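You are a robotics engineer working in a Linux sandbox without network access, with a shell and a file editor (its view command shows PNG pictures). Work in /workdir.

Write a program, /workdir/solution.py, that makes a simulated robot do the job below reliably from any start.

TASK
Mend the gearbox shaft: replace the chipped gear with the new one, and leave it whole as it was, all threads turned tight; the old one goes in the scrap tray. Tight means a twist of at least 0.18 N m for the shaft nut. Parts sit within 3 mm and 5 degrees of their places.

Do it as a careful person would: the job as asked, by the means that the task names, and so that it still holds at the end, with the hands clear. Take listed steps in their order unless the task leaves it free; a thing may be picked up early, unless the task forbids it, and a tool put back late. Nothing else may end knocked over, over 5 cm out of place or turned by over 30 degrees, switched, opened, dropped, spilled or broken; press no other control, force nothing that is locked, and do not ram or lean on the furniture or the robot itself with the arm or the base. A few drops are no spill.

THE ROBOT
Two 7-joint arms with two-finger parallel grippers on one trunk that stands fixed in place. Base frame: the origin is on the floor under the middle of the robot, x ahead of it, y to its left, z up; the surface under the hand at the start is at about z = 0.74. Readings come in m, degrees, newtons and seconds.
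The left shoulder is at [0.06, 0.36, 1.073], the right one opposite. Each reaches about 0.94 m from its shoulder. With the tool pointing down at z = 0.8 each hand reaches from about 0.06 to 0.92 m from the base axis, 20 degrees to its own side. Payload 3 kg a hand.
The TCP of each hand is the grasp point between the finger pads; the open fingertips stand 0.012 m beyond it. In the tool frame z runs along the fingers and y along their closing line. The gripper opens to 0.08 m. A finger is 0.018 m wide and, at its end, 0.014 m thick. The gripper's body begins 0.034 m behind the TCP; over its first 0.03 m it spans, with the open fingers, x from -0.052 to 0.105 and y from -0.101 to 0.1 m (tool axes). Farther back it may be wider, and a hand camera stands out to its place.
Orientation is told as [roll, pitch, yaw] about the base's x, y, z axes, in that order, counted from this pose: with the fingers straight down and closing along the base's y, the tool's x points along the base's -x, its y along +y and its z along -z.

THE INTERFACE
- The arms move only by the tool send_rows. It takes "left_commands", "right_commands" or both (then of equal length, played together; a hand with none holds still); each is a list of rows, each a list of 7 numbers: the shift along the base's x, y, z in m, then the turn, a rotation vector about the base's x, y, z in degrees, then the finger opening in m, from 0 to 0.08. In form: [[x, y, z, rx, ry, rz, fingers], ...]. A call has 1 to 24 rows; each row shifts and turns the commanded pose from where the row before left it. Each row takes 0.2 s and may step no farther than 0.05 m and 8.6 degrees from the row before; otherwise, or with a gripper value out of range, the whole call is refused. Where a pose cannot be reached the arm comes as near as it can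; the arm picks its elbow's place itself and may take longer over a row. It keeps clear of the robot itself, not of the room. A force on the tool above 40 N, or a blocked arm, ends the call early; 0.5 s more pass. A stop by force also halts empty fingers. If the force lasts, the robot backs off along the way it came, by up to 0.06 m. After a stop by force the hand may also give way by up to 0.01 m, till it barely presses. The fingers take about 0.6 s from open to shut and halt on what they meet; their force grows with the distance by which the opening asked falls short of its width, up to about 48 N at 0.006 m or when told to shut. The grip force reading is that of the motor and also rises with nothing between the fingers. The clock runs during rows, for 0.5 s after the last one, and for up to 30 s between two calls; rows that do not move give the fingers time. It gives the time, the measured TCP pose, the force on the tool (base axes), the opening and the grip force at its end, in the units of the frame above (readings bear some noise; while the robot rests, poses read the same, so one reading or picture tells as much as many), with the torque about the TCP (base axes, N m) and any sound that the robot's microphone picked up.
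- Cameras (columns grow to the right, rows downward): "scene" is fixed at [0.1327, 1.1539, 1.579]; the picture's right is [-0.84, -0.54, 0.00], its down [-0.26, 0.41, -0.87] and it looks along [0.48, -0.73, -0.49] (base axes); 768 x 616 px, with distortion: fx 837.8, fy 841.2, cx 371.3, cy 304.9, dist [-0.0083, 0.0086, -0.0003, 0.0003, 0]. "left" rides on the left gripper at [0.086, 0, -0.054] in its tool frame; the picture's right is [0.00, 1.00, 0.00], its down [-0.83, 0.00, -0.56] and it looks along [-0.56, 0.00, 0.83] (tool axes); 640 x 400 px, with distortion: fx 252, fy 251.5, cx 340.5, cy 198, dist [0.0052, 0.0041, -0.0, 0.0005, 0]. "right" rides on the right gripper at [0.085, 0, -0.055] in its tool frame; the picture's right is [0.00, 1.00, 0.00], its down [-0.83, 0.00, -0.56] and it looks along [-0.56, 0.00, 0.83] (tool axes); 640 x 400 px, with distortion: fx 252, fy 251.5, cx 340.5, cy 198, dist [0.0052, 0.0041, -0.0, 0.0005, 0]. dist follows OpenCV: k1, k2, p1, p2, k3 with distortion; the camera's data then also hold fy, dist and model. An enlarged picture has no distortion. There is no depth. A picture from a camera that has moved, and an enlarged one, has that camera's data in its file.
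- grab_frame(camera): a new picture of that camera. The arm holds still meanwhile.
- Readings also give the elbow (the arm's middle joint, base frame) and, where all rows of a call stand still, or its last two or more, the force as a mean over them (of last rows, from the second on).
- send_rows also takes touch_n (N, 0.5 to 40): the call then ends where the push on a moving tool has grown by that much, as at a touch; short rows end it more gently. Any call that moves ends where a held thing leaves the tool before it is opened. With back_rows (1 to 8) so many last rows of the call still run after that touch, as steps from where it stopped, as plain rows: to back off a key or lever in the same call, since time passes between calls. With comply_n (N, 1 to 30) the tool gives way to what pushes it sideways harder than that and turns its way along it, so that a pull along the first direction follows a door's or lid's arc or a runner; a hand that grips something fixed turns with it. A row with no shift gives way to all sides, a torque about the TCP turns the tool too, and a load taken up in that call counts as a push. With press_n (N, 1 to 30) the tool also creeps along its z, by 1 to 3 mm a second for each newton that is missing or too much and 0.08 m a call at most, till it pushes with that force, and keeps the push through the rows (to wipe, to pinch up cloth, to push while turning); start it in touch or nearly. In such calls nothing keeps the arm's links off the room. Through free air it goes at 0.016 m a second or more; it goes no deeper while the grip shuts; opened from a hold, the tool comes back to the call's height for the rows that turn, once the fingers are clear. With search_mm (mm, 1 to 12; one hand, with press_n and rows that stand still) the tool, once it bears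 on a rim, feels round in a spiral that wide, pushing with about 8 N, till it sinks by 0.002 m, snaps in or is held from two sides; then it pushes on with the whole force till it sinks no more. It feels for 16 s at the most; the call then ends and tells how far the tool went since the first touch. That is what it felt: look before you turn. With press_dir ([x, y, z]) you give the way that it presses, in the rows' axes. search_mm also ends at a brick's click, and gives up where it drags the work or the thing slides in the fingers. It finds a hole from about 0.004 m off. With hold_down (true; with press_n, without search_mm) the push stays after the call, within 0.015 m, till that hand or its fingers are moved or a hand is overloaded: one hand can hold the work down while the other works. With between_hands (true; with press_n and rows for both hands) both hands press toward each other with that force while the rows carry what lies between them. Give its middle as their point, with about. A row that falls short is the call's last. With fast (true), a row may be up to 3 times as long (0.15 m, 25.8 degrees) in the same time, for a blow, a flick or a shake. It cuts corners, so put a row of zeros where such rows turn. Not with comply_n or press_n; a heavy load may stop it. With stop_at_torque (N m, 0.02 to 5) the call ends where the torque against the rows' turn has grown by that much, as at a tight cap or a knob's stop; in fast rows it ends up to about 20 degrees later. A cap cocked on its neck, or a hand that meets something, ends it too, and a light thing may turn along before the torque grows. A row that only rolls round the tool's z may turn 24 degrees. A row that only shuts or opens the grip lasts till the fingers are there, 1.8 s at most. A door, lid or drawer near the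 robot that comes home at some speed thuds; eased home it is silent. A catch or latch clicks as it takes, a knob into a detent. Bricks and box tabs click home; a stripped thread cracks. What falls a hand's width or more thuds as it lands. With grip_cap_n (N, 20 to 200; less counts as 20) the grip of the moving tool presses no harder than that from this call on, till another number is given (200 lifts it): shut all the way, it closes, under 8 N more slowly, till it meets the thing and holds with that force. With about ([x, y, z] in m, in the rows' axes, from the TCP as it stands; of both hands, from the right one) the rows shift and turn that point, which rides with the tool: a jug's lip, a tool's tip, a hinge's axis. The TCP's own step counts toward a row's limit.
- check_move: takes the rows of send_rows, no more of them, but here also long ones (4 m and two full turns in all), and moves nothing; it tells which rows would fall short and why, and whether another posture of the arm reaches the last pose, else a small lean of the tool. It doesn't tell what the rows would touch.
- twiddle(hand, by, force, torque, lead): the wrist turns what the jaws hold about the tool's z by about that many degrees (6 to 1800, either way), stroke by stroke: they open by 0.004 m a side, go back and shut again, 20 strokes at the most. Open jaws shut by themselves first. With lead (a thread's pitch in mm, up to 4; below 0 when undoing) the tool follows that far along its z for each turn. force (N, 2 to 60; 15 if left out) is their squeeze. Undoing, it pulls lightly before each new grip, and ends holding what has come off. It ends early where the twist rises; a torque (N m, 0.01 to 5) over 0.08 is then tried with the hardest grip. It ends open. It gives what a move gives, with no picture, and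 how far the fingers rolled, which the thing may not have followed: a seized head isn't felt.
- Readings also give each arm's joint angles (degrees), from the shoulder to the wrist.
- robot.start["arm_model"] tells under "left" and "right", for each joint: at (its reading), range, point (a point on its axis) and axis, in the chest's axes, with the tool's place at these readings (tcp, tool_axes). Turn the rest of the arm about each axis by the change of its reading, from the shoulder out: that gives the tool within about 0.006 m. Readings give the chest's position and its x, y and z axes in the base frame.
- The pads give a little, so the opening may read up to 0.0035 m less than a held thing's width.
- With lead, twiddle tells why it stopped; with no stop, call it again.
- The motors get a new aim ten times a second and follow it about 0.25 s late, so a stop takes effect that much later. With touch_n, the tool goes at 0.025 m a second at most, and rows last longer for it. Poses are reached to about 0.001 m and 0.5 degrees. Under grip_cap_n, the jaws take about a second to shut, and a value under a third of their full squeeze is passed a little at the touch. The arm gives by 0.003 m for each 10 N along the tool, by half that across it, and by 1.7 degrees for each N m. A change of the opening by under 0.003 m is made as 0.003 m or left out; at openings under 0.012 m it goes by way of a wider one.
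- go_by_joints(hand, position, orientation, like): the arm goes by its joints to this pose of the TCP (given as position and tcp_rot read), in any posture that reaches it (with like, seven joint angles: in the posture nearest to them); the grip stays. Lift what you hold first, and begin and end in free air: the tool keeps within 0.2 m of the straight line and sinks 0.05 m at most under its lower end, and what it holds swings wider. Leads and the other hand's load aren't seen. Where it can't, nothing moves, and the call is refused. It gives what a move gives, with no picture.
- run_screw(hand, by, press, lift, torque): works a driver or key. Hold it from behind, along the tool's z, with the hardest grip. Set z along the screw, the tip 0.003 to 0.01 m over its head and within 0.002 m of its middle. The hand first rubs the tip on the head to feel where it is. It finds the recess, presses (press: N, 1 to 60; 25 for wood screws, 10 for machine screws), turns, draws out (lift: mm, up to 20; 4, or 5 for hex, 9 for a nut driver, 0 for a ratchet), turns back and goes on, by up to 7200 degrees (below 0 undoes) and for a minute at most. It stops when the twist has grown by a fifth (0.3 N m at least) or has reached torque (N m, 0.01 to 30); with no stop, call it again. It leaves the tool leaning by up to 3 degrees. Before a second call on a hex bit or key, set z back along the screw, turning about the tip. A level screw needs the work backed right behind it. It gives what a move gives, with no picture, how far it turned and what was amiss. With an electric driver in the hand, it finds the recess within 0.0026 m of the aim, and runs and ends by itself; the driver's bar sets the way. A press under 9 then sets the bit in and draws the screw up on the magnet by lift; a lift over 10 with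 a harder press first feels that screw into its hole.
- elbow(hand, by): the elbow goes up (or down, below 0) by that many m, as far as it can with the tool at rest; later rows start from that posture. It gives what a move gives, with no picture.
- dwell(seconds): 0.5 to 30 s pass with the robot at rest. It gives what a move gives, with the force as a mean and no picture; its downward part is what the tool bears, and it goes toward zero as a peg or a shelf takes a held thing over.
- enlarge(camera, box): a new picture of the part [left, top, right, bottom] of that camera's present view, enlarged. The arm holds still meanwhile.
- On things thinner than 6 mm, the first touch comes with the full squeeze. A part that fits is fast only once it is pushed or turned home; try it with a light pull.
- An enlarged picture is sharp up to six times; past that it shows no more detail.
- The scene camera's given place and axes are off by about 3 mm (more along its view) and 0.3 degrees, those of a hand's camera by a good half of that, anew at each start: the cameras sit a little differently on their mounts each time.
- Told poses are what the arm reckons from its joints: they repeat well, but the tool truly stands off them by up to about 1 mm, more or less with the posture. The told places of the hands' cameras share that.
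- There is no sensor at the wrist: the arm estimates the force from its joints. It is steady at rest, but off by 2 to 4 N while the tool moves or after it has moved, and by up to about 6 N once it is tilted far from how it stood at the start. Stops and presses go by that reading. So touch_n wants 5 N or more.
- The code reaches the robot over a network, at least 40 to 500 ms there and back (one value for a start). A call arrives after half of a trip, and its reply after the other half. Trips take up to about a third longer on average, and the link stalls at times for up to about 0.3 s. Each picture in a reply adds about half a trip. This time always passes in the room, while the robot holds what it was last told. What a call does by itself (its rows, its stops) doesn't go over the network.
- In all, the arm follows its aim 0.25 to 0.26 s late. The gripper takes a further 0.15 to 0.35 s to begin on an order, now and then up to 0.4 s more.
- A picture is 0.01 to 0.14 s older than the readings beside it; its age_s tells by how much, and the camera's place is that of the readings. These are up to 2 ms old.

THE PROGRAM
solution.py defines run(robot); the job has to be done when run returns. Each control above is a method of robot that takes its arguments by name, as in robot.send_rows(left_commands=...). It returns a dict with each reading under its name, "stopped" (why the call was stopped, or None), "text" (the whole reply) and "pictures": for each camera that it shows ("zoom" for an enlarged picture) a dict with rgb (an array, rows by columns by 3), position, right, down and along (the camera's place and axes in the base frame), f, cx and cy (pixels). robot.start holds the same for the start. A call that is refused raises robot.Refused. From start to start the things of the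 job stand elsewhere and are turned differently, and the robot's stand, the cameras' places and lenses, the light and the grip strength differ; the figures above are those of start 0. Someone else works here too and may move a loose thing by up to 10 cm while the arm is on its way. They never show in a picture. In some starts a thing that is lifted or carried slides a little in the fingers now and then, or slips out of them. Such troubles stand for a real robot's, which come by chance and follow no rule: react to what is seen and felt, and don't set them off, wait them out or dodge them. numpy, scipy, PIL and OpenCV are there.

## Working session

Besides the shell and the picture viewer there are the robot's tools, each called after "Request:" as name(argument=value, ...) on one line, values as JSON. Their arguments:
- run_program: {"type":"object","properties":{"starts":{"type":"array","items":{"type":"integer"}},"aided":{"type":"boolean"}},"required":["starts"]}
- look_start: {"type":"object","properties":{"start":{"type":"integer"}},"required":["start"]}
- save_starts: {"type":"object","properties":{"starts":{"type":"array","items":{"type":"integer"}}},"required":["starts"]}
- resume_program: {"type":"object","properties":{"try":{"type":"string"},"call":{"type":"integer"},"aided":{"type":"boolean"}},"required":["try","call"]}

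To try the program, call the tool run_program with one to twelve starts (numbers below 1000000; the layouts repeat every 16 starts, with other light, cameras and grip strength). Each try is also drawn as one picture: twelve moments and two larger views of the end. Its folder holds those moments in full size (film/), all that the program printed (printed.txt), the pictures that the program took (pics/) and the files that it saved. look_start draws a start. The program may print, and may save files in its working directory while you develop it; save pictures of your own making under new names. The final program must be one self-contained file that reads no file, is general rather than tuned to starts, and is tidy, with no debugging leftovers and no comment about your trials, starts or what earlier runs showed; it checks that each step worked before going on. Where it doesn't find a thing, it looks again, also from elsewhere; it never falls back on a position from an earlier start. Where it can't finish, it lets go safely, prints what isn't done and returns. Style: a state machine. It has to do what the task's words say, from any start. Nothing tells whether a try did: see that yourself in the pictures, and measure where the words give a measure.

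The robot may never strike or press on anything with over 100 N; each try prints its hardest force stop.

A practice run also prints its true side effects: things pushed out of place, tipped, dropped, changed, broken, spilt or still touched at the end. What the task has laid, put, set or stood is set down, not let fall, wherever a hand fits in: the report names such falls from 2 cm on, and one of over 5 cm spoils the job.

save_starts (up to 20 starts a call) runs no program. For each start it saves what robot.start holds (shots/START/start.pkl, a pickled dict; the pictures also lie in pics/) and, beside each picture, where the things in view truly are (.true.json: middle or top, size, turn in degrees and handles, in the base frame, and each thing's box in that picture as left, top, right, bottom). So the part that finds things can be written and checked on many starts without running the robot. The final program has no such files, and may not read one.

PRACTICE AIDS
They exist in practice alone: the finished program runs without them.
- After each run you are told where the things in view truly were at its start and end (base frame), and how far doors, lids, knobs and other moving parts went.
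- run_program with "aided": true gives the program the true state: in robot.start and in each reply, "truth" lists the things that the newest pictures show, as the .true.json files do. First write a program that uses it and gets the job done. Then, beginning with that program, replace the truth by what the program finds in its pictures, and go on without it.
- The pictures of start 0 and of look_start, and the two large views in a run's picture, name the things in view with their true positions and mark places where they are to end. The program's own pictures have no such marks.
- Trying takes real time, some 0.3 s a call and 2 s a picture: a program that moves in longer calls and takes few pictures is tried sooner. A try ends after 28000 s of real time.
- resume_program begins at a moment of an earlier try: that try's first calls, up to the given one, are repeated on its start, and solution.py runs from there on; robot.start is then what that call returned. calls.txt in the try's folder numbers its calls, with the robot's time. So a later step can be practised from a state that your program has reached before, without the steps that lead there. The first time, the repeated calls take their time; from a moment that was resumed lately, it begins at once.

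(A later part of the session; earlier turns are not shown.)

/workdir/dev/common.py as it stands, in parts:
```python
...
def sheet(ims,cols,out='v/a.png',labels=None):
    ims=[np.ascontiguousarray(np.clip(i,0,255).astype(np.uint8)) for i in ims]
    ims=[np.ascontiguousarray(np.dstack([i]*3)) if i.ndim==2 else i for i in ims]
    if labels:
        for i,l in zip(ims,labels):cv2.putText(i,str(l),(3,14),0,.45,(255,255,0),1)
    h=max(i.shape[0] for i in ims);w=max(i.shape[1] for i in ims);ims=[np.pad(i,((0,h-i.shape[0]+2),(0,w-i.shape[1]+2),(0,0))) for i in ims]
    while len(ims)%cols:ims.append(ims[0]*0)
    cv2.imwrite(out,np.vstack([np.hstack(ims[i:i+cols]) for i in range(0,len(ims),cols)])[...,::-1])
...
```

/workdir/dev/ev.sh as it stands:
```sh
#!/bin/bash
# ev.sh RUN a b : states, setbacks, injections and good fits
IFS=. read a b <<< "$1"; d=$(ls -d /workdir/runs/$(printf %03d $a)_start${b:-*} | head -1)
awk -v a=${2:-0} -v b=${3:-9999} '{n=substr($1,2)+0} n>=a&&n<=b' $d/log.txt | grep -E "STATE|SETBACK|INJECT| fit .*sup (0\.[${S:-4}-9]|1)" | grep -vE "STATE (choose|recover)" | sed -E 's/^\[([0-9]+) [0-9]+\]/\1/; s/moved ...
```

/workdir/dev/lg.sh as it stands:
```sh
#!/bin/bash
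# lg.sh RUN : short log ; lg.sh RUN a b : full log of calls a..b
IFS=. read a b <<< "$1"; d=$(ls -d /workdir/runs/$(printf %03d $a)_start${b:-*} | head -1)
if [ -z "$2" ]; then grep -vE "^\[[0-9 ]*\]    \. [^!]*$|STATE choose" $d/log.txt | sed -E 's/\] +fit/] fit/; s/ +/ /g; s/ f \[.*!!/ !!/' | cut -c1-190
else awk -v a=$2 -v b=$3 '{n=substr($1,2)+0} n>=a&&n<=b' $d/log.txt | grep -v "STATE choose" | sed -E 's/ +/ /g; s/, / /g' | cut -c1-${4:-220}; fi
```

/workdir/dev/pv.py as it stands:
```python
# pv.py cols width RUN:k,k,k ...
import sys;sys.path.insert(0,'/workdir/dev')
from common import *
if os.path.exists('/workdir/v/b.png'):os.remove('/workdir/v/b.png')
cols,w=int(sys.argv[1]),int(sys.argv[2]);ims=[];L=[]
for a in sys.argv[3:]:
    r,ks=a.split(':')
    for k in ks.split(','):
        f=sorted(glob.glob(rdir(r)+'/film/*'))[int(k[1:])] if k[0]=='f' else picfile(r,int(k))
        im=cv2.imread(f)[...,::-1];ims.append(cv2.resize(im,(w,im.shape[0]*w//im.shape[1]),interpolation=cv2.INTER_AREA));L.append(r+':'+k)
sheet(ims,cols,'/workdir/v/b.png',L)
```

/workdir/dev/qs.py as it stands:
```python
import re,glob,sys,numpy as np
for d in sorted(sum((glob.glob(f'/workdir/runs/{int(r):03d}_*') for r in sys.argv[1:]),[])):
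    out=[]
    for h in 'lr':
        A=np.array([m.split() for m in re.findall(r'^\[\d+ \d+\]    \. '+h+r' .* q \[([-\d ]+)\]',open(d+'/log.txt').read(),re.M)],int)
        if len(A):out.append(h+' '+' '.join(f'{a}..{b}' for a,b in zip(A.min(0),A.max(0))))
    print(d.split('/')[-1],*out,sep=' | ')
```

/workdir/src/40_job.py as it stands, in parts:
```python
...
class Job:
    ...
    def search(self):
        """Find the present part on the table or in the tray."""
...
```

View /workdir/v/b.png

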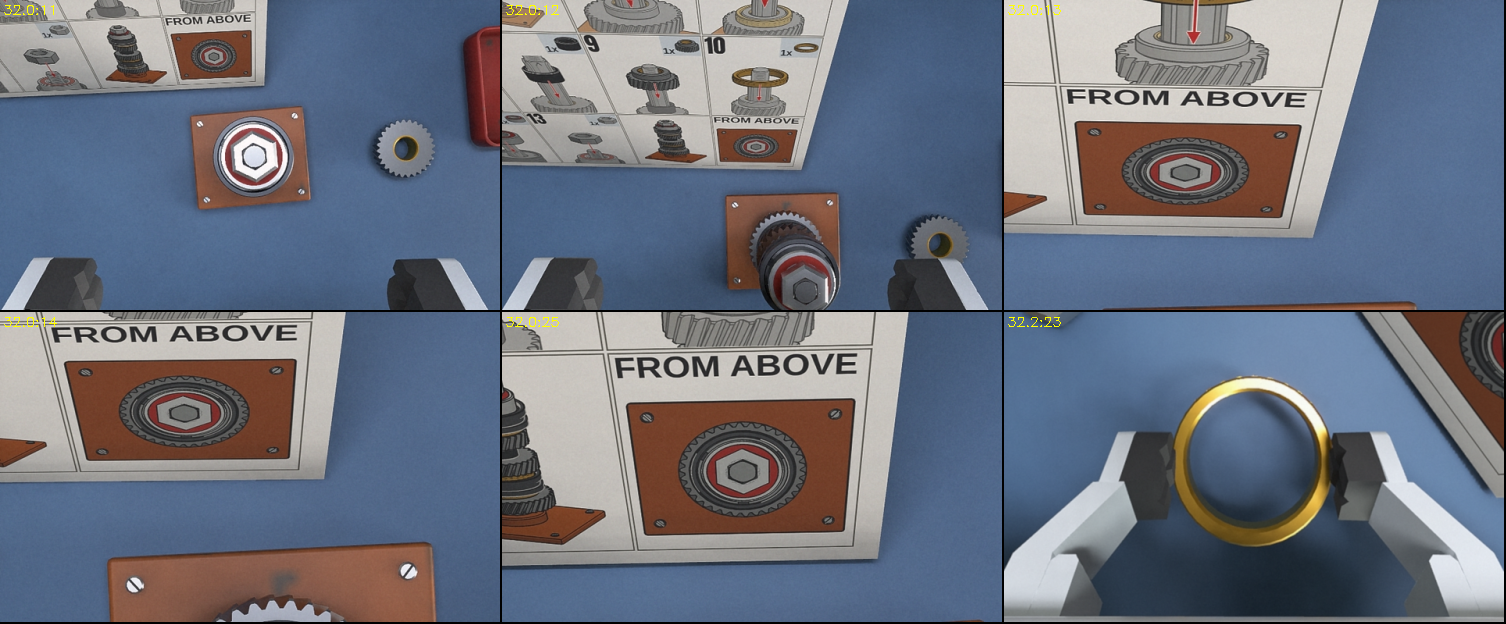

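```bash
cd /workdir && dev/ev.sh 32.13 186 262 | cut -c1-130 | head -50; echo; S=3 dev/ev.sh 32.14 160 215 | cut -c1-130; echo; S=3 dev/ev.sh 32.14 340 400 | cut -c1-130 | head -40
```

```text
186 slide_on new gear
188 INJECT new gear [0.7989 0.0916 0.905 ] 14
190 SETBACK the new gear is not in the fingers
192 search new gear
201 fit #34 [0.7708 -0.0496 0.7674] sup 0.42/0.30 ERR [1.8 5.4 -20.6] yaw -13.0 tilt 33
201 fit #34 [0.7707 -0.0487 0.7865] sup 0.42/0.27 ERR [1.7 6.3 -1.5] yaw -13.0 tilt 33
201 fetch new gear
204 SETBACK the new gear is not where it was
206 search new gear
209 fit #37 [0.7709 -0.0489 0.7685] sup 0.47/0.30 ERR [1.9 6.1 -19.5] yaw -13.0 tilt 33
209 fit #37 [0.771 -0.0485 0.7812] sup 0.48/0.30 ERR [2. 6.5 -6.8] yaw -13.0 tilt 33
209 fetch new gear
212 SETBACK the new gear is not where it was
214 search new gear
217 fit #40 [0.7708 -0.0484 0.7823] sup 0.42/0.21 ERR [1.8 6.6 -5.7] yaw -13.0 tilt 33
217 fetch new gear
221 SETBACK the new gear is not where it was
223 search new gear
229 fit #44 [0.7711 -0.0496 0.7455] sup 0.42/0.29 ERR [2.1 5.4 -42.5] yaw -13.0 tilt 33
230 fetch new gear
237 SETBACK the new gear is not in the fingers
239 search new gear
242 fit #46 [0.7985 -0.0526 0.766 ] sup 0.73/0.68 ERR [1.5 0.4 4. ] yaw 9.0 tilt 0
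243 fit #47 [0.7987 -0.0527 0.7604] sup 1.00/1.00 ERR [1.7 0.3 -1.6] yaw 9.0 tilt 0
243 fit #47 [0.7987 -0.0527 0.7694] sup 0.88/0.75 ERR [1.7 0.3 7.4] yaw 9.0 tilt 0
243 fetch new gear
243 drag new gear
243 SETBACK the new gear is out of reach
243 search new gear
245 fit #48 [0.7989 -0.0524 0.7633] sup 0.75/0.71 ERR [1.9 0.6 1.3] yaw 9.0 tilt 0
246 fit #49 [0.7988 -0.0527 0.7604] sup 1.00/1.00 ERR [1.8 0.3 -1.6] yaw 9.0 tilt 0
246 fit #49 [0.7988 -0.0527 0.7694] sup 0.82/0.64 ERR [1.8 0.3 7.4] yaw 9.0 tilt 0
246 fetch new gear
246 drag new gear
246 SETBACK the new gear is out of reach
246 search new gear
248 fit #50 [0.7988 -0.0524 0.7635] sup 0.70/0.68 ERR [1.8 0.6 1.5] yaw 9.0 tilt 0
249 fit #51 [0.7988 -0.0527 0.7604] sup 1.00/1.00 ERR [1.8 0.3 -1.6] yaw 9.0 tilt 0
249 fit #51 [0.7988 -0.0527 0.7694] sup 0.82/0.64 ERR [1.8 0.3 7.4] yaw 9.0 tilt 0
249 fetch new gear
249 drag new gear
249 SETBACK the new gear is out of reach
249 search new gear
251 fit #52 [0.7988 -0.0523 0.763 ] sup 0.71/0.66 ERR [1.8 0.7 1. ] yaw 9.0 tilt 0
252 fit #53 [0.7988 -0.0527 0.7603] sup 1.00/1.00 ERR [1.8 0.3 -1.7] yaw 9.0 tilt 0
252 fit #53 [0.7988 -0.0527 0.7694] sup 0.82/0.64 ERR [1.8 0.3 7.4] yaw 9.0 tilt 0
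252 fetch new gear
252 drag new gear
252 SETBACK the new gear is out of reach
252 search new gear

160 scrap chipped gear
162 INJECT chipped gear [0.824 0.0458 0.92 ] 10
164 SETBACK the chipped gear is not in the fingers
170 search chipped gear
189 fetch chipped gear
189 drag chipped gear
197 search chipped gear
200 fit #34 [0.7291 -0.15 0.7681] sup 0.40/0.29 ERR [3.1 -3. -12.9] yaw -167.0 tilt 19
200 fit #34 [0.7291 -0.1502 0.7644] sup 0.47/0.34 ERR [3.1 -3.2 -16.6] yaw -167.0 tilt 19
200 fetch chipped gear
204 fit #35 [0.7298 -0.1507 0.7689] sup 0.53/0.36 ERR [3.8 -3.7 -12.1] yaw -167.0 tilt 19
204 fit #35 [0.7274 -0.1501 0.7626] sup 0.41/0.12 ERR [1.4 -3.1 -18.4] yaw -167.0 tilt 19
206 fit #36 [0.7293 -0.1498 0.7691] sup 0.38/0.34 ERR [3.3 -2.8 -11.9] yaw -167.0 tilt 19
206 fit #36 [0.7299 -0.1496 0.7712] sup 0.38/0.38 ERR [3.9 -2.6 -9.8] yaw -167.0 tilt 19
206 SETBACK the chipped gear is not where it was
208 search chipped gear
211 fit #37 [0.7291 -0.1481 0.7781] sup 0.30/0.20 ERR [3.1 -1.1 -2.9] yaw -167.0 tilt 19
212 fit #38 [0.7292 -0.1493 0.7728] sup 0.46/0.30 ERR [3.2 -2.3 -8.2] yaw -167.0 tilt 19
212 fit #38 [0.7289 -0.1493 0.774 ] sup 0.45/0.36 ERR [2.9 -2.3 -7. ] yaw -167.0 tilt 19
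212 fetch chipped gear

344 fit #64 [0.8198 0.1193 0.8863] sup 1.00/1.00 ERR [-0.2 -0.7 -0.7] yaw -83.0 tilt 0
344 fetch shaft nut
347 fit #65 [0.7409 0.3705 0.7529] sup 0.57/0.41 ERR [-0.1 -0.5 -0.1] yaw 66.0 tilt 0
351 slide_on shaft nut
353 INJECT shaft nut [0.7874 0.2641 0.845 ] 15
355 SETBACK the shaft nut is not in the fingers
357 search shaft nut
360 fit #67 [0.8436 0.2967 0.7497] sup 0.67/0.38 ERR [0.6 -0.3 -3.3] yaw 56.0 tilt 0
360 fetch shaft nut
363 fit #68 [0.8428 0.2962 0.7518] sup 0.59/0.09 ERR [-0.2 -0.8 -1.2] yaw 56.0 tilt 0
363 SETBACK the shaft nut is not where it was
365 search shaft nut
367 fit #69 [0.9499 0.199 0.7732] sup 0.37/0.32 ERR [106.9 -98. 20.2] yaw 56.0 tilt 0
368 fit #70 [0.9538 0.1912 0.7539] sup 0.45/0.41 ERR [110.8 -105.8 0.9] yaw 56.0 tilt 0
368 fit #70 [0.8434 0.2965 0.7551] sup 0.32/0.11 ERR [0.4 -0.5 2.1] yaw 56.0 tilt 0
369 fit #71 [0.8433 0.2963 0.7507] sup 0.68/0.41 ERR [0.3 -0.7 -2.3] yaw 56.0 tilt 0
369 fetch shaft nut
372 fit #72 [0.8425 0.2961 0.7519] sup 0.60/0.07 ERR [-0.5 -0.9 -1.1] yaw 56.0 tilt 0
372 SETBACK the shaft nut is not where it was
374 search shaft nut
376 fit #73 [0.9515 0.1969 0.7689] sup 0.38/0.21 ERR [108.5 -100.1 15.9] yaw 56.0 tilt 0
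377 fit #74 [0.9517 0.1966 0.7678] sup 0.44/0.32 ERR [108.7 -100.4 14.8] yaw 56.0 tilt 0
377 fit #74 [0.8435 0.2964 0.7539] sup 0.33/0.12 ERR [0.5 -0.6 0.9] yaw 56.0 tilt 0
378 fit #75 [0.8434 0.2962 0.7502] sup 0.67/0.41 ERR [0.4 -0.8 -2.8] yaw 56.0 tilt 0
378 fetch shaft nut
381 fit #76 [0.8426 0.296 0.7519] sup 0.62/0.09 ERR [-0.4 -1. -1.1] yaw 56.0 tilt 0
381 SETBACK the shaft nut is not where it was
383 search shaft nut
385 fit #77 [0.8435 0.2963 0.7534] sup 0.36/0.11 ERR [0.5 -0.7 0.4] yaw 56.0 tilt 0
386 fit #78 [0.8434 0.2963 0.7504] sup 0.66/0.38 ERR [0.4 -0.7 -2.6] yaw 56.0 tilt 0
386 fetch shaft nut
389 fit #79 [0.8428 0.2963 0.7521] sup 0.61/0.14 ERR [-0.2 -0.7 -0.9] yaw 56.0 tilt 0
389 SETBACK the shaft nut is not where it was
391 search shaft nut
393 fit #80 [0.9511 0.1974 0.77 ] sup 0.40/0.25 ERR [108.1 -99.6 17. ] yaw 56.0 tilt 0
394 fit #81 [0.9525 0.1958 0.7643] sup 0.42/0.27 ERR [109.5 -101.2 11.3] yaw 56.0 tilt 0
394 fit #81 [0.8434 0.2965 0.7541] sup 0.32/0.12 ERR [0.4 -0.5 1.1] yaw 56.0 tilt 0
395 fit #82 [0.8433 0.2962 0.75 ] sup 0.67/0.36 ERR [0.3 -0.8 -3. ] yaw 56.0 tilt 0
395 fetch shaft nut
398 fit #83 [0.8428 0.2961 0.7523] sup 0.59/0.14 ERR [-0.2 -0.9 -0.7] yaw 56.0 tilt 0
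```

```bash
cd /workdir && python - <<'E'
import re,glob,collections,numpy as np
D=collections.defaultdict(list)
for f in glob.glob('runs/0[23][2690]_*/log.txt'):
    part=None
    for l in open(f):
        m=re.search(r'STATE (\w+) (.*)',l)
        if m:part=m.group(2)
        m=re.search(r' o ([\d.]+) ([\d.]+) q',l)
        if m and float(m.group(2))>15 and float(m.group(1))>.004:D[part].append(round(float(m.group(1))*1000))
for k,v in D.items():print(k,sorted(collections.Counter(v).items()))
E
python dev/qs.py 32 | cut -c1-90
```

```text
shaft nut [(29, 1763), (30, 133)]
ball bearing [(45, 107), (46, 271)]
synchro hub [(15, 1), (58, 259), (59, 59)]
small gear [(46, 29), (48, 9), (50, 12), (51, 86), (52, 256)]
spacer [(22, 1), (30, 120), (31, 240), (51, 12), (52, 1)]
chipped gear [(57, 32), (58, 89), (59, 216)]
new gear [(57, 20), (58, 111), (59, 95), (60, 4)]
032_start0 | l -10..80 8..72 -73..9 40..136 -118..41 -30..102 -172..62 | r -12..22 7..75 2
032_start1 | l -5..76 9..72 -63..15 26..131 -83..27 -28..102 -166..83 | r -13..28 4..74 0.
032_start10 | l -27..46 6..82 -32..28 35..138 -121..20 -14..75 -170..86 | r -5..16 1..75 -
032_start11 | l -18..58 8..68 -52..26 69..131 -117..14 -9..73 -168..69 | r -4..37 -4..65 -
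032_start13 | l -22..40 12..81 -25..39 38..130 -114..21 3..71 -194..66 | r -17..32 13..77 
032_start14 | l -33..37 9..75 -27..46 39..120 -113..25 -4..79 -193..89 | r -13..28 -12..79
032_start2 | l -22..37 8..50 -22..22 77..130 -110..18 13..70 -168..67 | r 0..26 -10..27 -1
032_start4 | l -27..45 9..60 -29..29 76..130 -128..24 4..70 -160..84 | r 15..42 -2..64 -26
032_start5 | l -35..73 8..82 -82..32 40..144 -122..32 -30..70 -209..81 | r -1..28 -10..76 
032_start7 | l -25..68 8..75 -57..30 41..141 -110..47 -26..70 -204..68 | r -3..22 2..23 -4
032_start8 | l -49..49 10..76 -22..55 47..127 -121..17 14..76 -157..95 | r -10..20 8..79 4
032_start9 | l -8..-3 13..14 -4..-2 97..115 -15..1 19..70 -157..-135 | r -12..85 -7..79 -6
```

```bash
cd /workdir && cat > dev/dist.py <<'E'
import re,glob,sys,collections,numpy as np
D=collections.defaultdict(list)
for d in sorted(sum((glob.glob(f'/workdir/runs/{int(r):03d}_*') for r in sys.argv[1:]),[])):
    try:F=[eval(l) for l in open(d+'/fits.txt')]
    except: continue
    L=[l for l in open(d+'/log.txt') if ' fit #' in l];best={}
    for f,l in zip(F,L):
        if f['a'][:1]!=[.02] or not f['truth']:continue
        s,w=map(float,re.search(r'sup ([\d.]+)/([\d.]+)',l).groups());e=np.array(re.search(r'ERR \[(.*?)\]',l).group(1).split(),float);t=f['truth']['tilt']
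        kind='other' if np.hypot(*e[:2])>25 else 'level' if min(t,180-t)<4 else 'lean'
        key=(f['name'],kind,'far' if f['eye'][2]>1 else 'near')
        if s+w>best.get(f['k'],(0,))[0]:best[f['k']]=(s+w,key,(s,w,t,d[14:17]+'.'+d.split('start')[1]+':%d'%f['k']))
    for _,k,v in best.values():D[k].append(v)
for k in sorted(D):
    v=sorted(D[k],key=lambda x:(x[0]+x[1])*(1 if k[1]=='level' else -1))
    print(*k,len(v),' '.join(f'{s:.2f}/{w:.2f}'+(f'@{t}' if k[1]=='lean' else '')+(f'({r})' if i<2 else '') for i,(s,w,t,r) in enumerate(v[:5])))
E
python dev/dist.py 29 30 31 32; python dev/pv.py 3 500 32.13:34,47 32.14:35,68,70 32.0:f11
```

```text
ball bearing level far 6 0.96/0.93(032.10:16) 1.00/1.00(029.3:46) 1.00/1.00 1.00/1.00 1.00/1.00
ball bearing level near 19 0.88/0.88(032.10:40) 1.00/1.00(029.11:41) 1.00/1.00 1.00/1.00 1.00/1.00
chipped gear lean far 5 0.54/0.38@19(032.14:44) 0.51/0.38@19(032.14:41) 0.47/0.34@19 0.45/0.36@19 0.21/0.20@90
chipped gear lean near 5 0.53/0.36@19(032.14:35) 0.45/0.38@19(032.14:45) 0.38/0.38@19 0.38/0.38@19 0.36/0.36@19
chipped gear level far 22 0.42/0.36(029.3:31) 0.62/0.32(029.5:25) 0.66/0.34 0.64/0.36 0.65/0.38
chipped gear level near 21 0.72/0.54(032.13:21) 0.76/0.61(029.11:27) 0.71/0.70 0.71/0.70 0.73/0.73
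chipped gear other near 2 0.09/0.07(029.11:24) 0.02/0.00(029.3:21)
new gear lean far 6 0.48/0.30@33(032.13:37) 0.42/0.30@33(032.13:34) 0.38/0.34@33 0.39/0.32@33 0.38/0.27@33
new gear lean near 3 0.30/0.27@33(032.13:38) 0.29/0.25@33(032.13:41) 0.29/0.20@33
new gear level far 52 0.88/0.77(032.8:28) 0.88/0.86(032.9:12) 0.89/0.88 0.90/0.89 0.91/0.89
new gear level near 30 0.80/0.61(032.8:29) 0.84/0.71(032.13:27) 0.86/0.71 0.88/0.79 0.91/0.82
new gear other far 6 0.28/0.20(032.7:15) 0.28/0.18(032.0:17) 0.22/0.21 0.22/0.14 0.18/0.16
shaft nut level far 14 0.61/0.16(032.10:62) 0.66/0.34(029.5:41) 0.67/0.36 0.66/0.38 0.65/0.39
shaft nut level near 26 0.40/0.21(032.5:55) 0.60/0.07(032.14:72) 0.42/0.25 0.59/0.09 0.62/0.09
shaft nut other far 12 0.48/0.41(032.14:85) 0.45/0.41(032.14:70) 0.47/0.36 0.44/0.32 0.42/0.27
small gear lean far 1 0.47/0.25@9(031.15:7)
small gear level far 5 0.72/0.45(032.1:34) 0.71/0.59(032.9:19) 0.68/0.62 0.81/0.75 0.87/0.73
small gear level near 17 0.75/0.50(032.1:52) 0.75/0.50(032.9:36) 0.76/0.52 0.77/0.54 0.75/0.61
small gear other far 54 0.50/0.00(032.7:78) 0.50/0.00(032.7:82) 0.50/0.00 0.50/0.00 0.50/0.00
spacer lean far 3 0.13/0.11@90(030.6:13) 0.14/0.07@90(030.6:8) 0.12/0.09@90
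spacer level far 5 0.80/0.75(032.9:21) 0.86/0.79(032.0:42) 0.83/0.82 0.88/0.88 0.94/0.93
spacer level near 19 0.72/0.59(032.9:34) 0.77/0.55(032.1:49) 0.80/0.61 0.82/0.68 0.83/0.68
spacer other far 7 0.39/0.25(030.6:11) 0.37/0.23(030.6:6) 0.29/0.27 0.34/0.21 0.34/0.21
synchro hub lean far 1 0.72/0.50@19(032.11:23)
synchro hub level far 6 0.80/0.80(032.0:29) 0.83/0.82(032.2:22) 0.86/0.84 0.93/0.86 0.94/0.88
synchro hub level near 19 0.70/0.52(029.5:34) 0.77/0.66(029.7:36) 0.79/0.70 0.82/0.77 0.82/0.80
```

View /workdir/v/b.png

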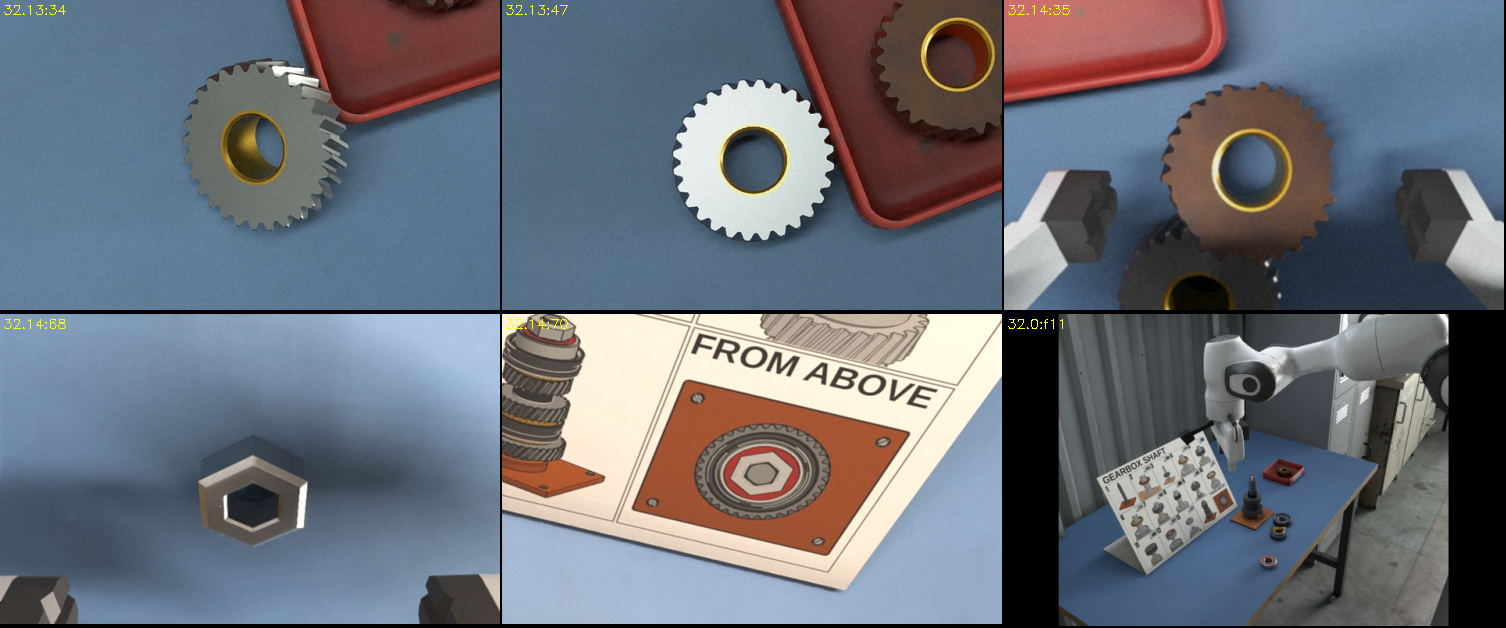

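```bash
cd /workdir && S=6 dev/ev.sh 32.7 140 330 | cut -c1-100 | tr '\n' ';'; echo; grep -E "ERR" runs/032_start7/log.txt | awk '{n=substr($1,2)+0} n>150' | sed -E 's/^\[([0-9]+).*fit (#[0-9]+) ([a-z ]*).*\] (yaw.*)/\1 \2 \3 \4/' | awk '{k=$6 $8; if(k!=p)print; p=k}' | tr '\n' ';'; grep -n "exceed\|above 40\|blocked\|force on the tool [^c]" runs/032_start7/log.txt | sed -E 's/ +/ /g' | cut -c1-260
```

```text
140 park synchro hub;142 fit #29 [0.6799 0.3845 0.7923] sup 0.76/0.64 ERR [-0.1 -0.5 -0.7] yaw -73.0 tilt 0;145 pull_off small gear;151 park small gear;154 INJECT small gear [0.7503 0.1861 0.95 ] 32;156 SETBACK the small gear is not in the fingers;160 search small gear;178 fetch small gear;178 drag small gear;184 search small gear;190 fetch small gear;195 SETBACK the small gear is not in the fingers;197 search small gear;203 fetch small gear;209 lay_flat small gear;210 SETBACK the small gear is not in the fingers;212 search small gear;218 fetch small gear;218 drag small gear;224 search small gear;230 fetch small gear;236 SETBACK the small gear is not in the fingers;238 search small gear;244 fetch small gear;244 drag small gear;251 search small gear;257 fetch small gear;257 drag small gear;263 search small gear;269 fetch small gear;274 SETBACK the small gear is not in the fingers;276 search small gear;283 fetch small gear;289 lay_flat small gear;293 search small gear;299 fetch small gear;305 lay_flat small gear;309 search small gear;315 fetch small gear;321 SETBACK the small gear is not in the fingers;323 search small gear;329 fetch small gear;
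162 #30 small gear  yaw 26.0 tilt 0;602:[380 810] . l 12 d [ 86.9 207.3 35. ] 13.0 p [0.6229 0.2976 0.7602] f [-0.9, -2.4, 1.5] tz -0.1 o 0.0265 0.1 q [ 37 40 -28 119 38 30 -110] !! stopped in row 2 (left hand): the force on the tool passed its limit at 40 N (the readings are from after the stop
629:[394 840] . l 12 d [ 78.4 206.7 35. ] 13.0 p [0.6313 0.299 0.7603] f [-0.6, -2.2, 0.4] tz -0.03 o 0.0265 0.1 q [ 37 41 -28 118 38 31 -109] !! stopped in row 2 (left hand): the force on the tool passed its limit at 42 N (the readings are from after the stop
784:[483 1022] . l 1 d [0. 0. 0.] 0.0 p [0.643 0.3435 0.7601] f [-2.7, -0.1, 2.8] tz 0.09 o 0.0476 0.1 q [ 25 40 -22 116 29 29 -151] !! stopped in row 1 (left hand): the force on the tool passed its limit at 40 N (the readings are from after the stop); the com
```

```bash
cd /workdir && ls runs/032_start7/pics/*.png | sed 's/.*\///; s/_zoom.png//' | tr '\n' ' ' | cut -c1-700; echo; dev/lg.sh 32.7 372 380 160; python - <<'E'
import sys;sys.path.insert(0,'/workdir/dev')
from common import *
ims=[];L=[]
for c in (178,190,203,218,230,283,299,329):
    f=glob.glob(f'/workdir/runs/032_start7/pics/{c:03d}_*.png')
    if f:
        im=cv2.imread(f[0])[...,::-1];ims.append(cv2.resize(im,(380,im.shape[0]*380//im.shape[1]),interpolation=cv2.INTER_AREA));L.append(c)
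sheet(ims,4,'/workdir/v/b.png',L)
E
```

```text
000_left.png 000_right.png 000_scene.png 005_right.png 009_left.png 011 012_left.png 017_right.png 019_right.png 023 025 028 030 032 035 036 044 047 048 059 062 065 068 071 074 075 077 138 161 162 164 173 195 197 200 202 204 207 209 210 212 213 222 223 225 226 236 237 239 240 252 253 255 256 265 266 268 269 280 281 283 284 294 295 297 298 307 308 310 311 322 323 325 326 339 340 342 343 356 357 359 360 370 371 374 375 386 387 389 390 402 403 405 406 417 418 420 421 432 433 436 437 447 448 450 451 464 465 467 468 480 481 484 485 497 498 500 501 512 513 515 516 526 527 529 530 541 543 545 546 548 549 561 562 564 565 578 579 581 582 594 595 598 599 611 612 614 615 

[372 794] fit #94 small gear [0.613 0.2982 0.7427] moved [ -9.1 0. -19.5] yaw 0.0 lean 0.0 sup 0.42/0.00 ERR [ 2653. -1689.8 2220.7] yaw 26.0 tilt 0
[372 794] fit #94 small gear [0.5978 0.2995 0.7217] moved [-24.3 1.3 -40.5] yaw 11.2 lean 0.0 sup 0.19/0.14 ERR [ 2637.8 -1688.5 2199.7] yaw 26.0 tilt 0
[372 794] fit #94 small gear [0.6167 0.291 0.7571] moved [-5.4 -7.2 -5.1] yaw 1.9 lean 0.0 sup 0.21/0.20 ERR [ 2656.7 -1697. 2235.1] yaw 26.0 tilt 0
[373 794] STATE fetch small gear
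[374 799] . l 13 d [ -67.7 7. -120. ] 86.0 p [0.6226 0.2979 0.9394] f [1.0 -0.7 0.6] tz -0.02 o 0.0801 0.1 q [ 50 18 -45 122 18 46 -96]
[375 800] . l 5 d [ 0. 0. -121.] 0.0 p [0.623 0.2982 0.818 ] f [-0.2 -2.2 1.3] tz -0.02 o 0.0801 0.0 q [ 41 33 -34 122 32 34 -106]
[376 802] . l 1 d [0. 0. 0.] 0.0 p [0.6229 0.2981 0.8178] f [-0.3 -2.2 0.9] tz -0.03 o 0.0731 0.0 q [ 41 33 -34 122 32 34 -106]
[377 804] . l 12 d [ 0. 0. -60.] 0.0 p [0.6228 0.2978 0.7582] f [0.2 -1.8 2.3] tz 0.06 o 0.0731 0.1 q [ 37 40 -28 119 38 30 -110]
[378 805] . l 1 d [ 0.3 -0.1 0.8] 0.0 p [0.6228 0.2978 0.7588] f [-0.2 -2.3 1.3] tz -0.1 o 0.0731 0.1 q [ 37 40 -28 119 38 30 -110]
[379 807] . l 1 d [0. 0. 0.] 0.0 p [0.6228 0.2978 0.7588] f [0.0 -2.3 1.3] tz -0.09 o 0.0465 36.7 q [ 37 40 -28 119 38 30 -110]
[379 807] STATE lay_flat small gear
[380 810] . l 12 d [ 86.9 207.3 35. ] 13.0 p [0.6229 0.2976 0.7602] f [-0.9 -2.4 1.5] tz -0.1 o 0.0265 0.1 q [ 37 40 -28 119 38 30 -110] !! stopped in row 2 (le
[380 810] SETBACK the small gear is not in the fingers
[380 810] STATE recover small gear
```

View /workdir/v/b.png

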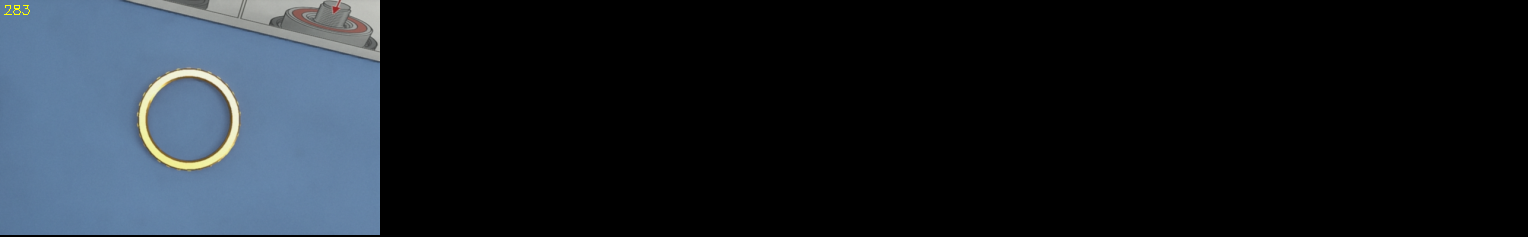

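```bash
cd /workdir && wc -l src/*.py && cat build.sh && cat src/10_base.py src/15_parts.py src/20_view.py
```

```text
   57 src/10_base.py
   90 src/15_parts.py
   55 src/20_view.py
  105 src/22_fit.py
  115 src/24_table.py
   96 src/30_kin.py
  162 src/35_arm.py
  675 src/40_job.py
 1355 total
#!/bin/bash
cd /workdir; cat src/*.py > solution.py; for f in "$@"; do cat dev/$f.py >> solution.py; done; python dev/lint.py; python -m py_compile solution.py && wc -l solution.py
"""Replace the chipped gear on the gearbox shaft.

The nut and the parts above the chipped gear are taken off and set down on the table, the chipped
gear goes into the scrap tray, and the stack is built up again on the new gear. Job is the state
machine; the classes before it see (View, Table), plan (Kinematics) and move (Arm).
Lengths are in metres, angles in degrees, places in the base frame.
"""
import copy
import itertools
from dataclasses import dataclass

import cv2
import numpy as np
from scipy import ndimage, optimize
from scipy.spatial.transform import Rotation

TABLE = 0.74
TABLE_COLOUR = (96, 127, 158)
WORKSPACE = (0.4, -0.9), (1.1, 0.9)
UP = np.array([0.0, 0.0, 1.0])
FINGERS_DOWN = np.diag([-1.0, 1.0, -1.0])


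# ---------------------------------------------------------------------------------- geometry

def norm(v):
    return np.linalg.norm(v, axis=-1)


def wrap(angle, period=360.0):
    return (angle + period / 2) % period - period / 2


def turn(axis, angle):
    """Rotation matrix (or a stack of them) about a unit axis."""
    return Rotation.from_rotvec(np.multiply.outer(np.radians(angle), axis)).as_matrix()


def heading(azimuth):
    """Level unit vector (or a stack of them)."""
    a = np.radians(azimuth)
    return np.stack([np.cos(a), np.sin(a), np.zeros_like(a)], -1)


def bearing_of(v):
    return np.degrees(np.arctan2(v[..., 1], v[..., 0]))


def at_height(p, z):
    return np.array([p[0], p[1], z])


def attitude(azimuth, tilt):
    """Tool axes: the fingers lean from straight down toward the azimuth, the camera on top."""
    return turn(UP, azimuth) @ turn([0, 1, 0], -np.asarray(tilt)) @ turn(UP, 180) @ FINGERS_DOWN


# ------------------------------------------------------------------------------------- parts

RED, BRASS, BLUE, LIGHT, ANY = range(5)


@dataclass(frozen=True)
class Rim:
    """An edge that a part shows from above: outward across it a tone rises (1), falls (-1) or may do either."""
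    radius: float
    tone: int
    sign: int
    below: float = 0.0      # under the part's top
    wall: float = 0.0       # depth of a wall of like tone under it: outer above 0, inner below 0
    hexagon: bool = False
    teeth: int = 0
    vague: bool = False     # its size changes with the light, so it tells the middle only


@dataclass(eq=False)
class Part:
    name: str
    width: float            # between the jaws
    height: float
    seat: float             # of its top over the table when it is on the shaft
    tips: float             # of the fingertips over its foot when it is gripped
    looks: dict             # its rims in each of its level poses
    place: str = "shaft"    # or "hand", "table", "tray", "unknown", "lost"
    pose: str = "flat"      # or another of its looks, "leaning", "on edge"
    top: np.ndarray = None
    yaw: float = 0.0

    @property
    def rims(self):
        return self.looks.get(self.pose)

    @property
    def awry(self):
        return self.pose in ("leaning", "on edge", "upside down") and self.place != "tray"

    @property
    def stature(self):
        """The height of its top over the table in its present pose."""
        return {"on edge": self.width, "leaning": self.height + 0.005}.get(self.pose, self.height)

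    @property
    def gape(self):
        return self.width + 0.02

    def grip_offset(self, azimuth, tilt):
        """From the middle of the part's top to the TCP."""
        depth = {"flat": self.height - self.tips, "on edge": self.width / 2 + 0.009}.get(self.pose, self.height - 0.002)
        lean = np.radians(tilt)
        rise = 0.012 * np.cos(lean) + 0.009 * np.sin(lean) - depth
        return np.multiply.outer(rise, UP) - 0.006 * np.sin(lean)[..., None] * heading(azimuth)


BUSH = Rim(0.0131, BRASS, -1, vague=True)


def gear_rims(radius, teeth):
    """A gear's rims with its face up and with its cone up."""
    return [(BUSH, Rim(radius, ANY, 0, below, teeth=teeth)) for below in (0.0, 0.009)]


def make_parts():
    """The parts in the order in which they come off, and the new gear. The synchro ring rides on the small gear."""
    nut = (Rim(0.0132, LIGHT, 0, hexagon=True), Rim(0.015, LIGHT, 0, 0.0012, hexagon=True),
           Rim(0.00805, LIGHT, 0, hexagon=True))
    seal = Rim(0.02025, RED, -1), Rim(0.0152, RED, 1)
    hub = Rim(0.0257, LIGHT, -1, 0.001, -0.002), Rim(0.0126, LIGHT, 1, 0.003)
    spacer = Rim(0.016, LIGHT, 1, 0.0005, 0.013), Rim(0.0116, LIGHT, -1, 0.001, -0.012)
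    (face, cone), (small_face, small_cone) = gear_rims(0.02972, 28), gear_rims(0.0262, 24)
    return [
        Part("shaft nut", 0.030, 0.013, 0.161, 0.0027, {"flat": nut}),
        Part("ball bearing", 0.047, 0.015, 0.147, 0.0045, {"flat": seal}),
        Part("synchro hub", 0.059, 0.018, 0.135, 0.003, {"flat": hub}),
        Part("small gear", 0.053, 0.0222, 0.120, 0.002,
             {"flat": (BUSH, Rim(0.02465, BRASS, -1, 0.0005, 0.007)), "bare": small_cone, "upside down": small_face}),
        Part("spacer", 0.032, 0.014, 0.098, 0.002, {"flat": spacer}),
        Part("chipped gear", 0.060, 0.0223, 0.0837, 0.0066, {"flat": face, "cone up": cone}),
        Part("new gear", 0.060, 0.0223, 0.0837, 0.0066, {"flat": face, "upside down": cone}, "unknown"),
    ]


def make_ring(near):
    """The synchro ring as a part of its own, once it has fallen off its gear."""
    looks = {"flat": (Rim(0.0244, BRASS, -1, 0.0005, 0.007), Rim(0.0203, BRASS, 1, 0.0005, -0.007))}
    return Part("synchro ring", 0.049, 0.0075, 0.120, 0.0012, looks, "unknown", top=near)


# ------------------------------------------------------------------------------------ seeing

class View:
    """A picture with its camera. The colour cast is taken out, by the table's blue unless a gain is given."""

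    def __init__(self, picture, shift=0.0, gain=None):
        self.rgb = picture["rgb"].astype(np.float32)
        self.size = np.array(self.rgb.shape[1::-1])
        self.eye = np.array(picture["position"]) + shift
        self.axes = np.array([picture["right"], picture["down"], picture["along"]]).T
        self.focus = np.array([picture["f"], picture.get("fy", picture["f"])])
        self.middle = np.array([picture["cx"], picture["cy"]])
        self.bend = picture.get("dist", (0.0, 0.0))[:2]
        self.gain = self.balance() if gain is None else gain
        self.rgb *= self.gain

    def balance(self):
        rgb, seen = self.sample(grid(*WORKSPACE, 0.005, TABLE))
        rgb = rgb[seen] if seen.sum() > 100 else self.rgb.reshape(-1, 3)
        blue = tones(rgb)[:, BLUE]
        return np.float32(TABLE_COLOUR) / (1 + np.median(rgb[blue > np.percentile(blue, 90) - 0.04], axis=0))

    def project(self, points):
        local = (points - self.eye) @ self.axes
        flat = local[..., :2] / np.maximum(local[..., 2:], 1e-3)
        r2 = np.minimum((flat ** 2).sum(-1, keepdims=True), 4.0)
        return self.middle + self.focus * flat * (1 + self.bend[0] * r2 + self.bend[1] * r2 ** 2)

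    def onto(self, point, z):
        """Where the line of sight through the point has that height."""
        return self.eye + (point - self.eye) * (z - self.eye[2]) / (point[..., 2:] - self.eye[2])

    def sample(self, points):
        """Colours at a grid of points, and which of the points are in the picture."""
        pixels = self.project(points).astype(np.float32)
        seen = ((pixels >= 1) & (pixels <= self.size - 2)).all(-1)
        return cv2.remap(self.rgb, pixels, None, cv2.INTER_LINEAR, borderMode=cv2.BORDER_REPLICATE), seen

    def plan(self, points):
        """Tones at a grid of points, zero outside the picture."""
        rgb, seen = self.sample(points)
        return tones(rgb) * seen[..., None]


def circles(centre, radii, step=10.0):
    """Points of level circles; the angle runs along the first index, the radius along the second."""
    return centre + heading(np.arange(0, 360, step))[:, None] * np.array(radii)[:, None]


def grid(low, high, step, z):
    """Points of a level plane; x runs along the first index, y along the second."""
    x, y = np.meshgrid(np.arange(low[0], high[0], step), np.arange(low[1], high[1], step), indexing="ij")
    return np.stack([x, y, np.full_like(x, z)], -1)
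```

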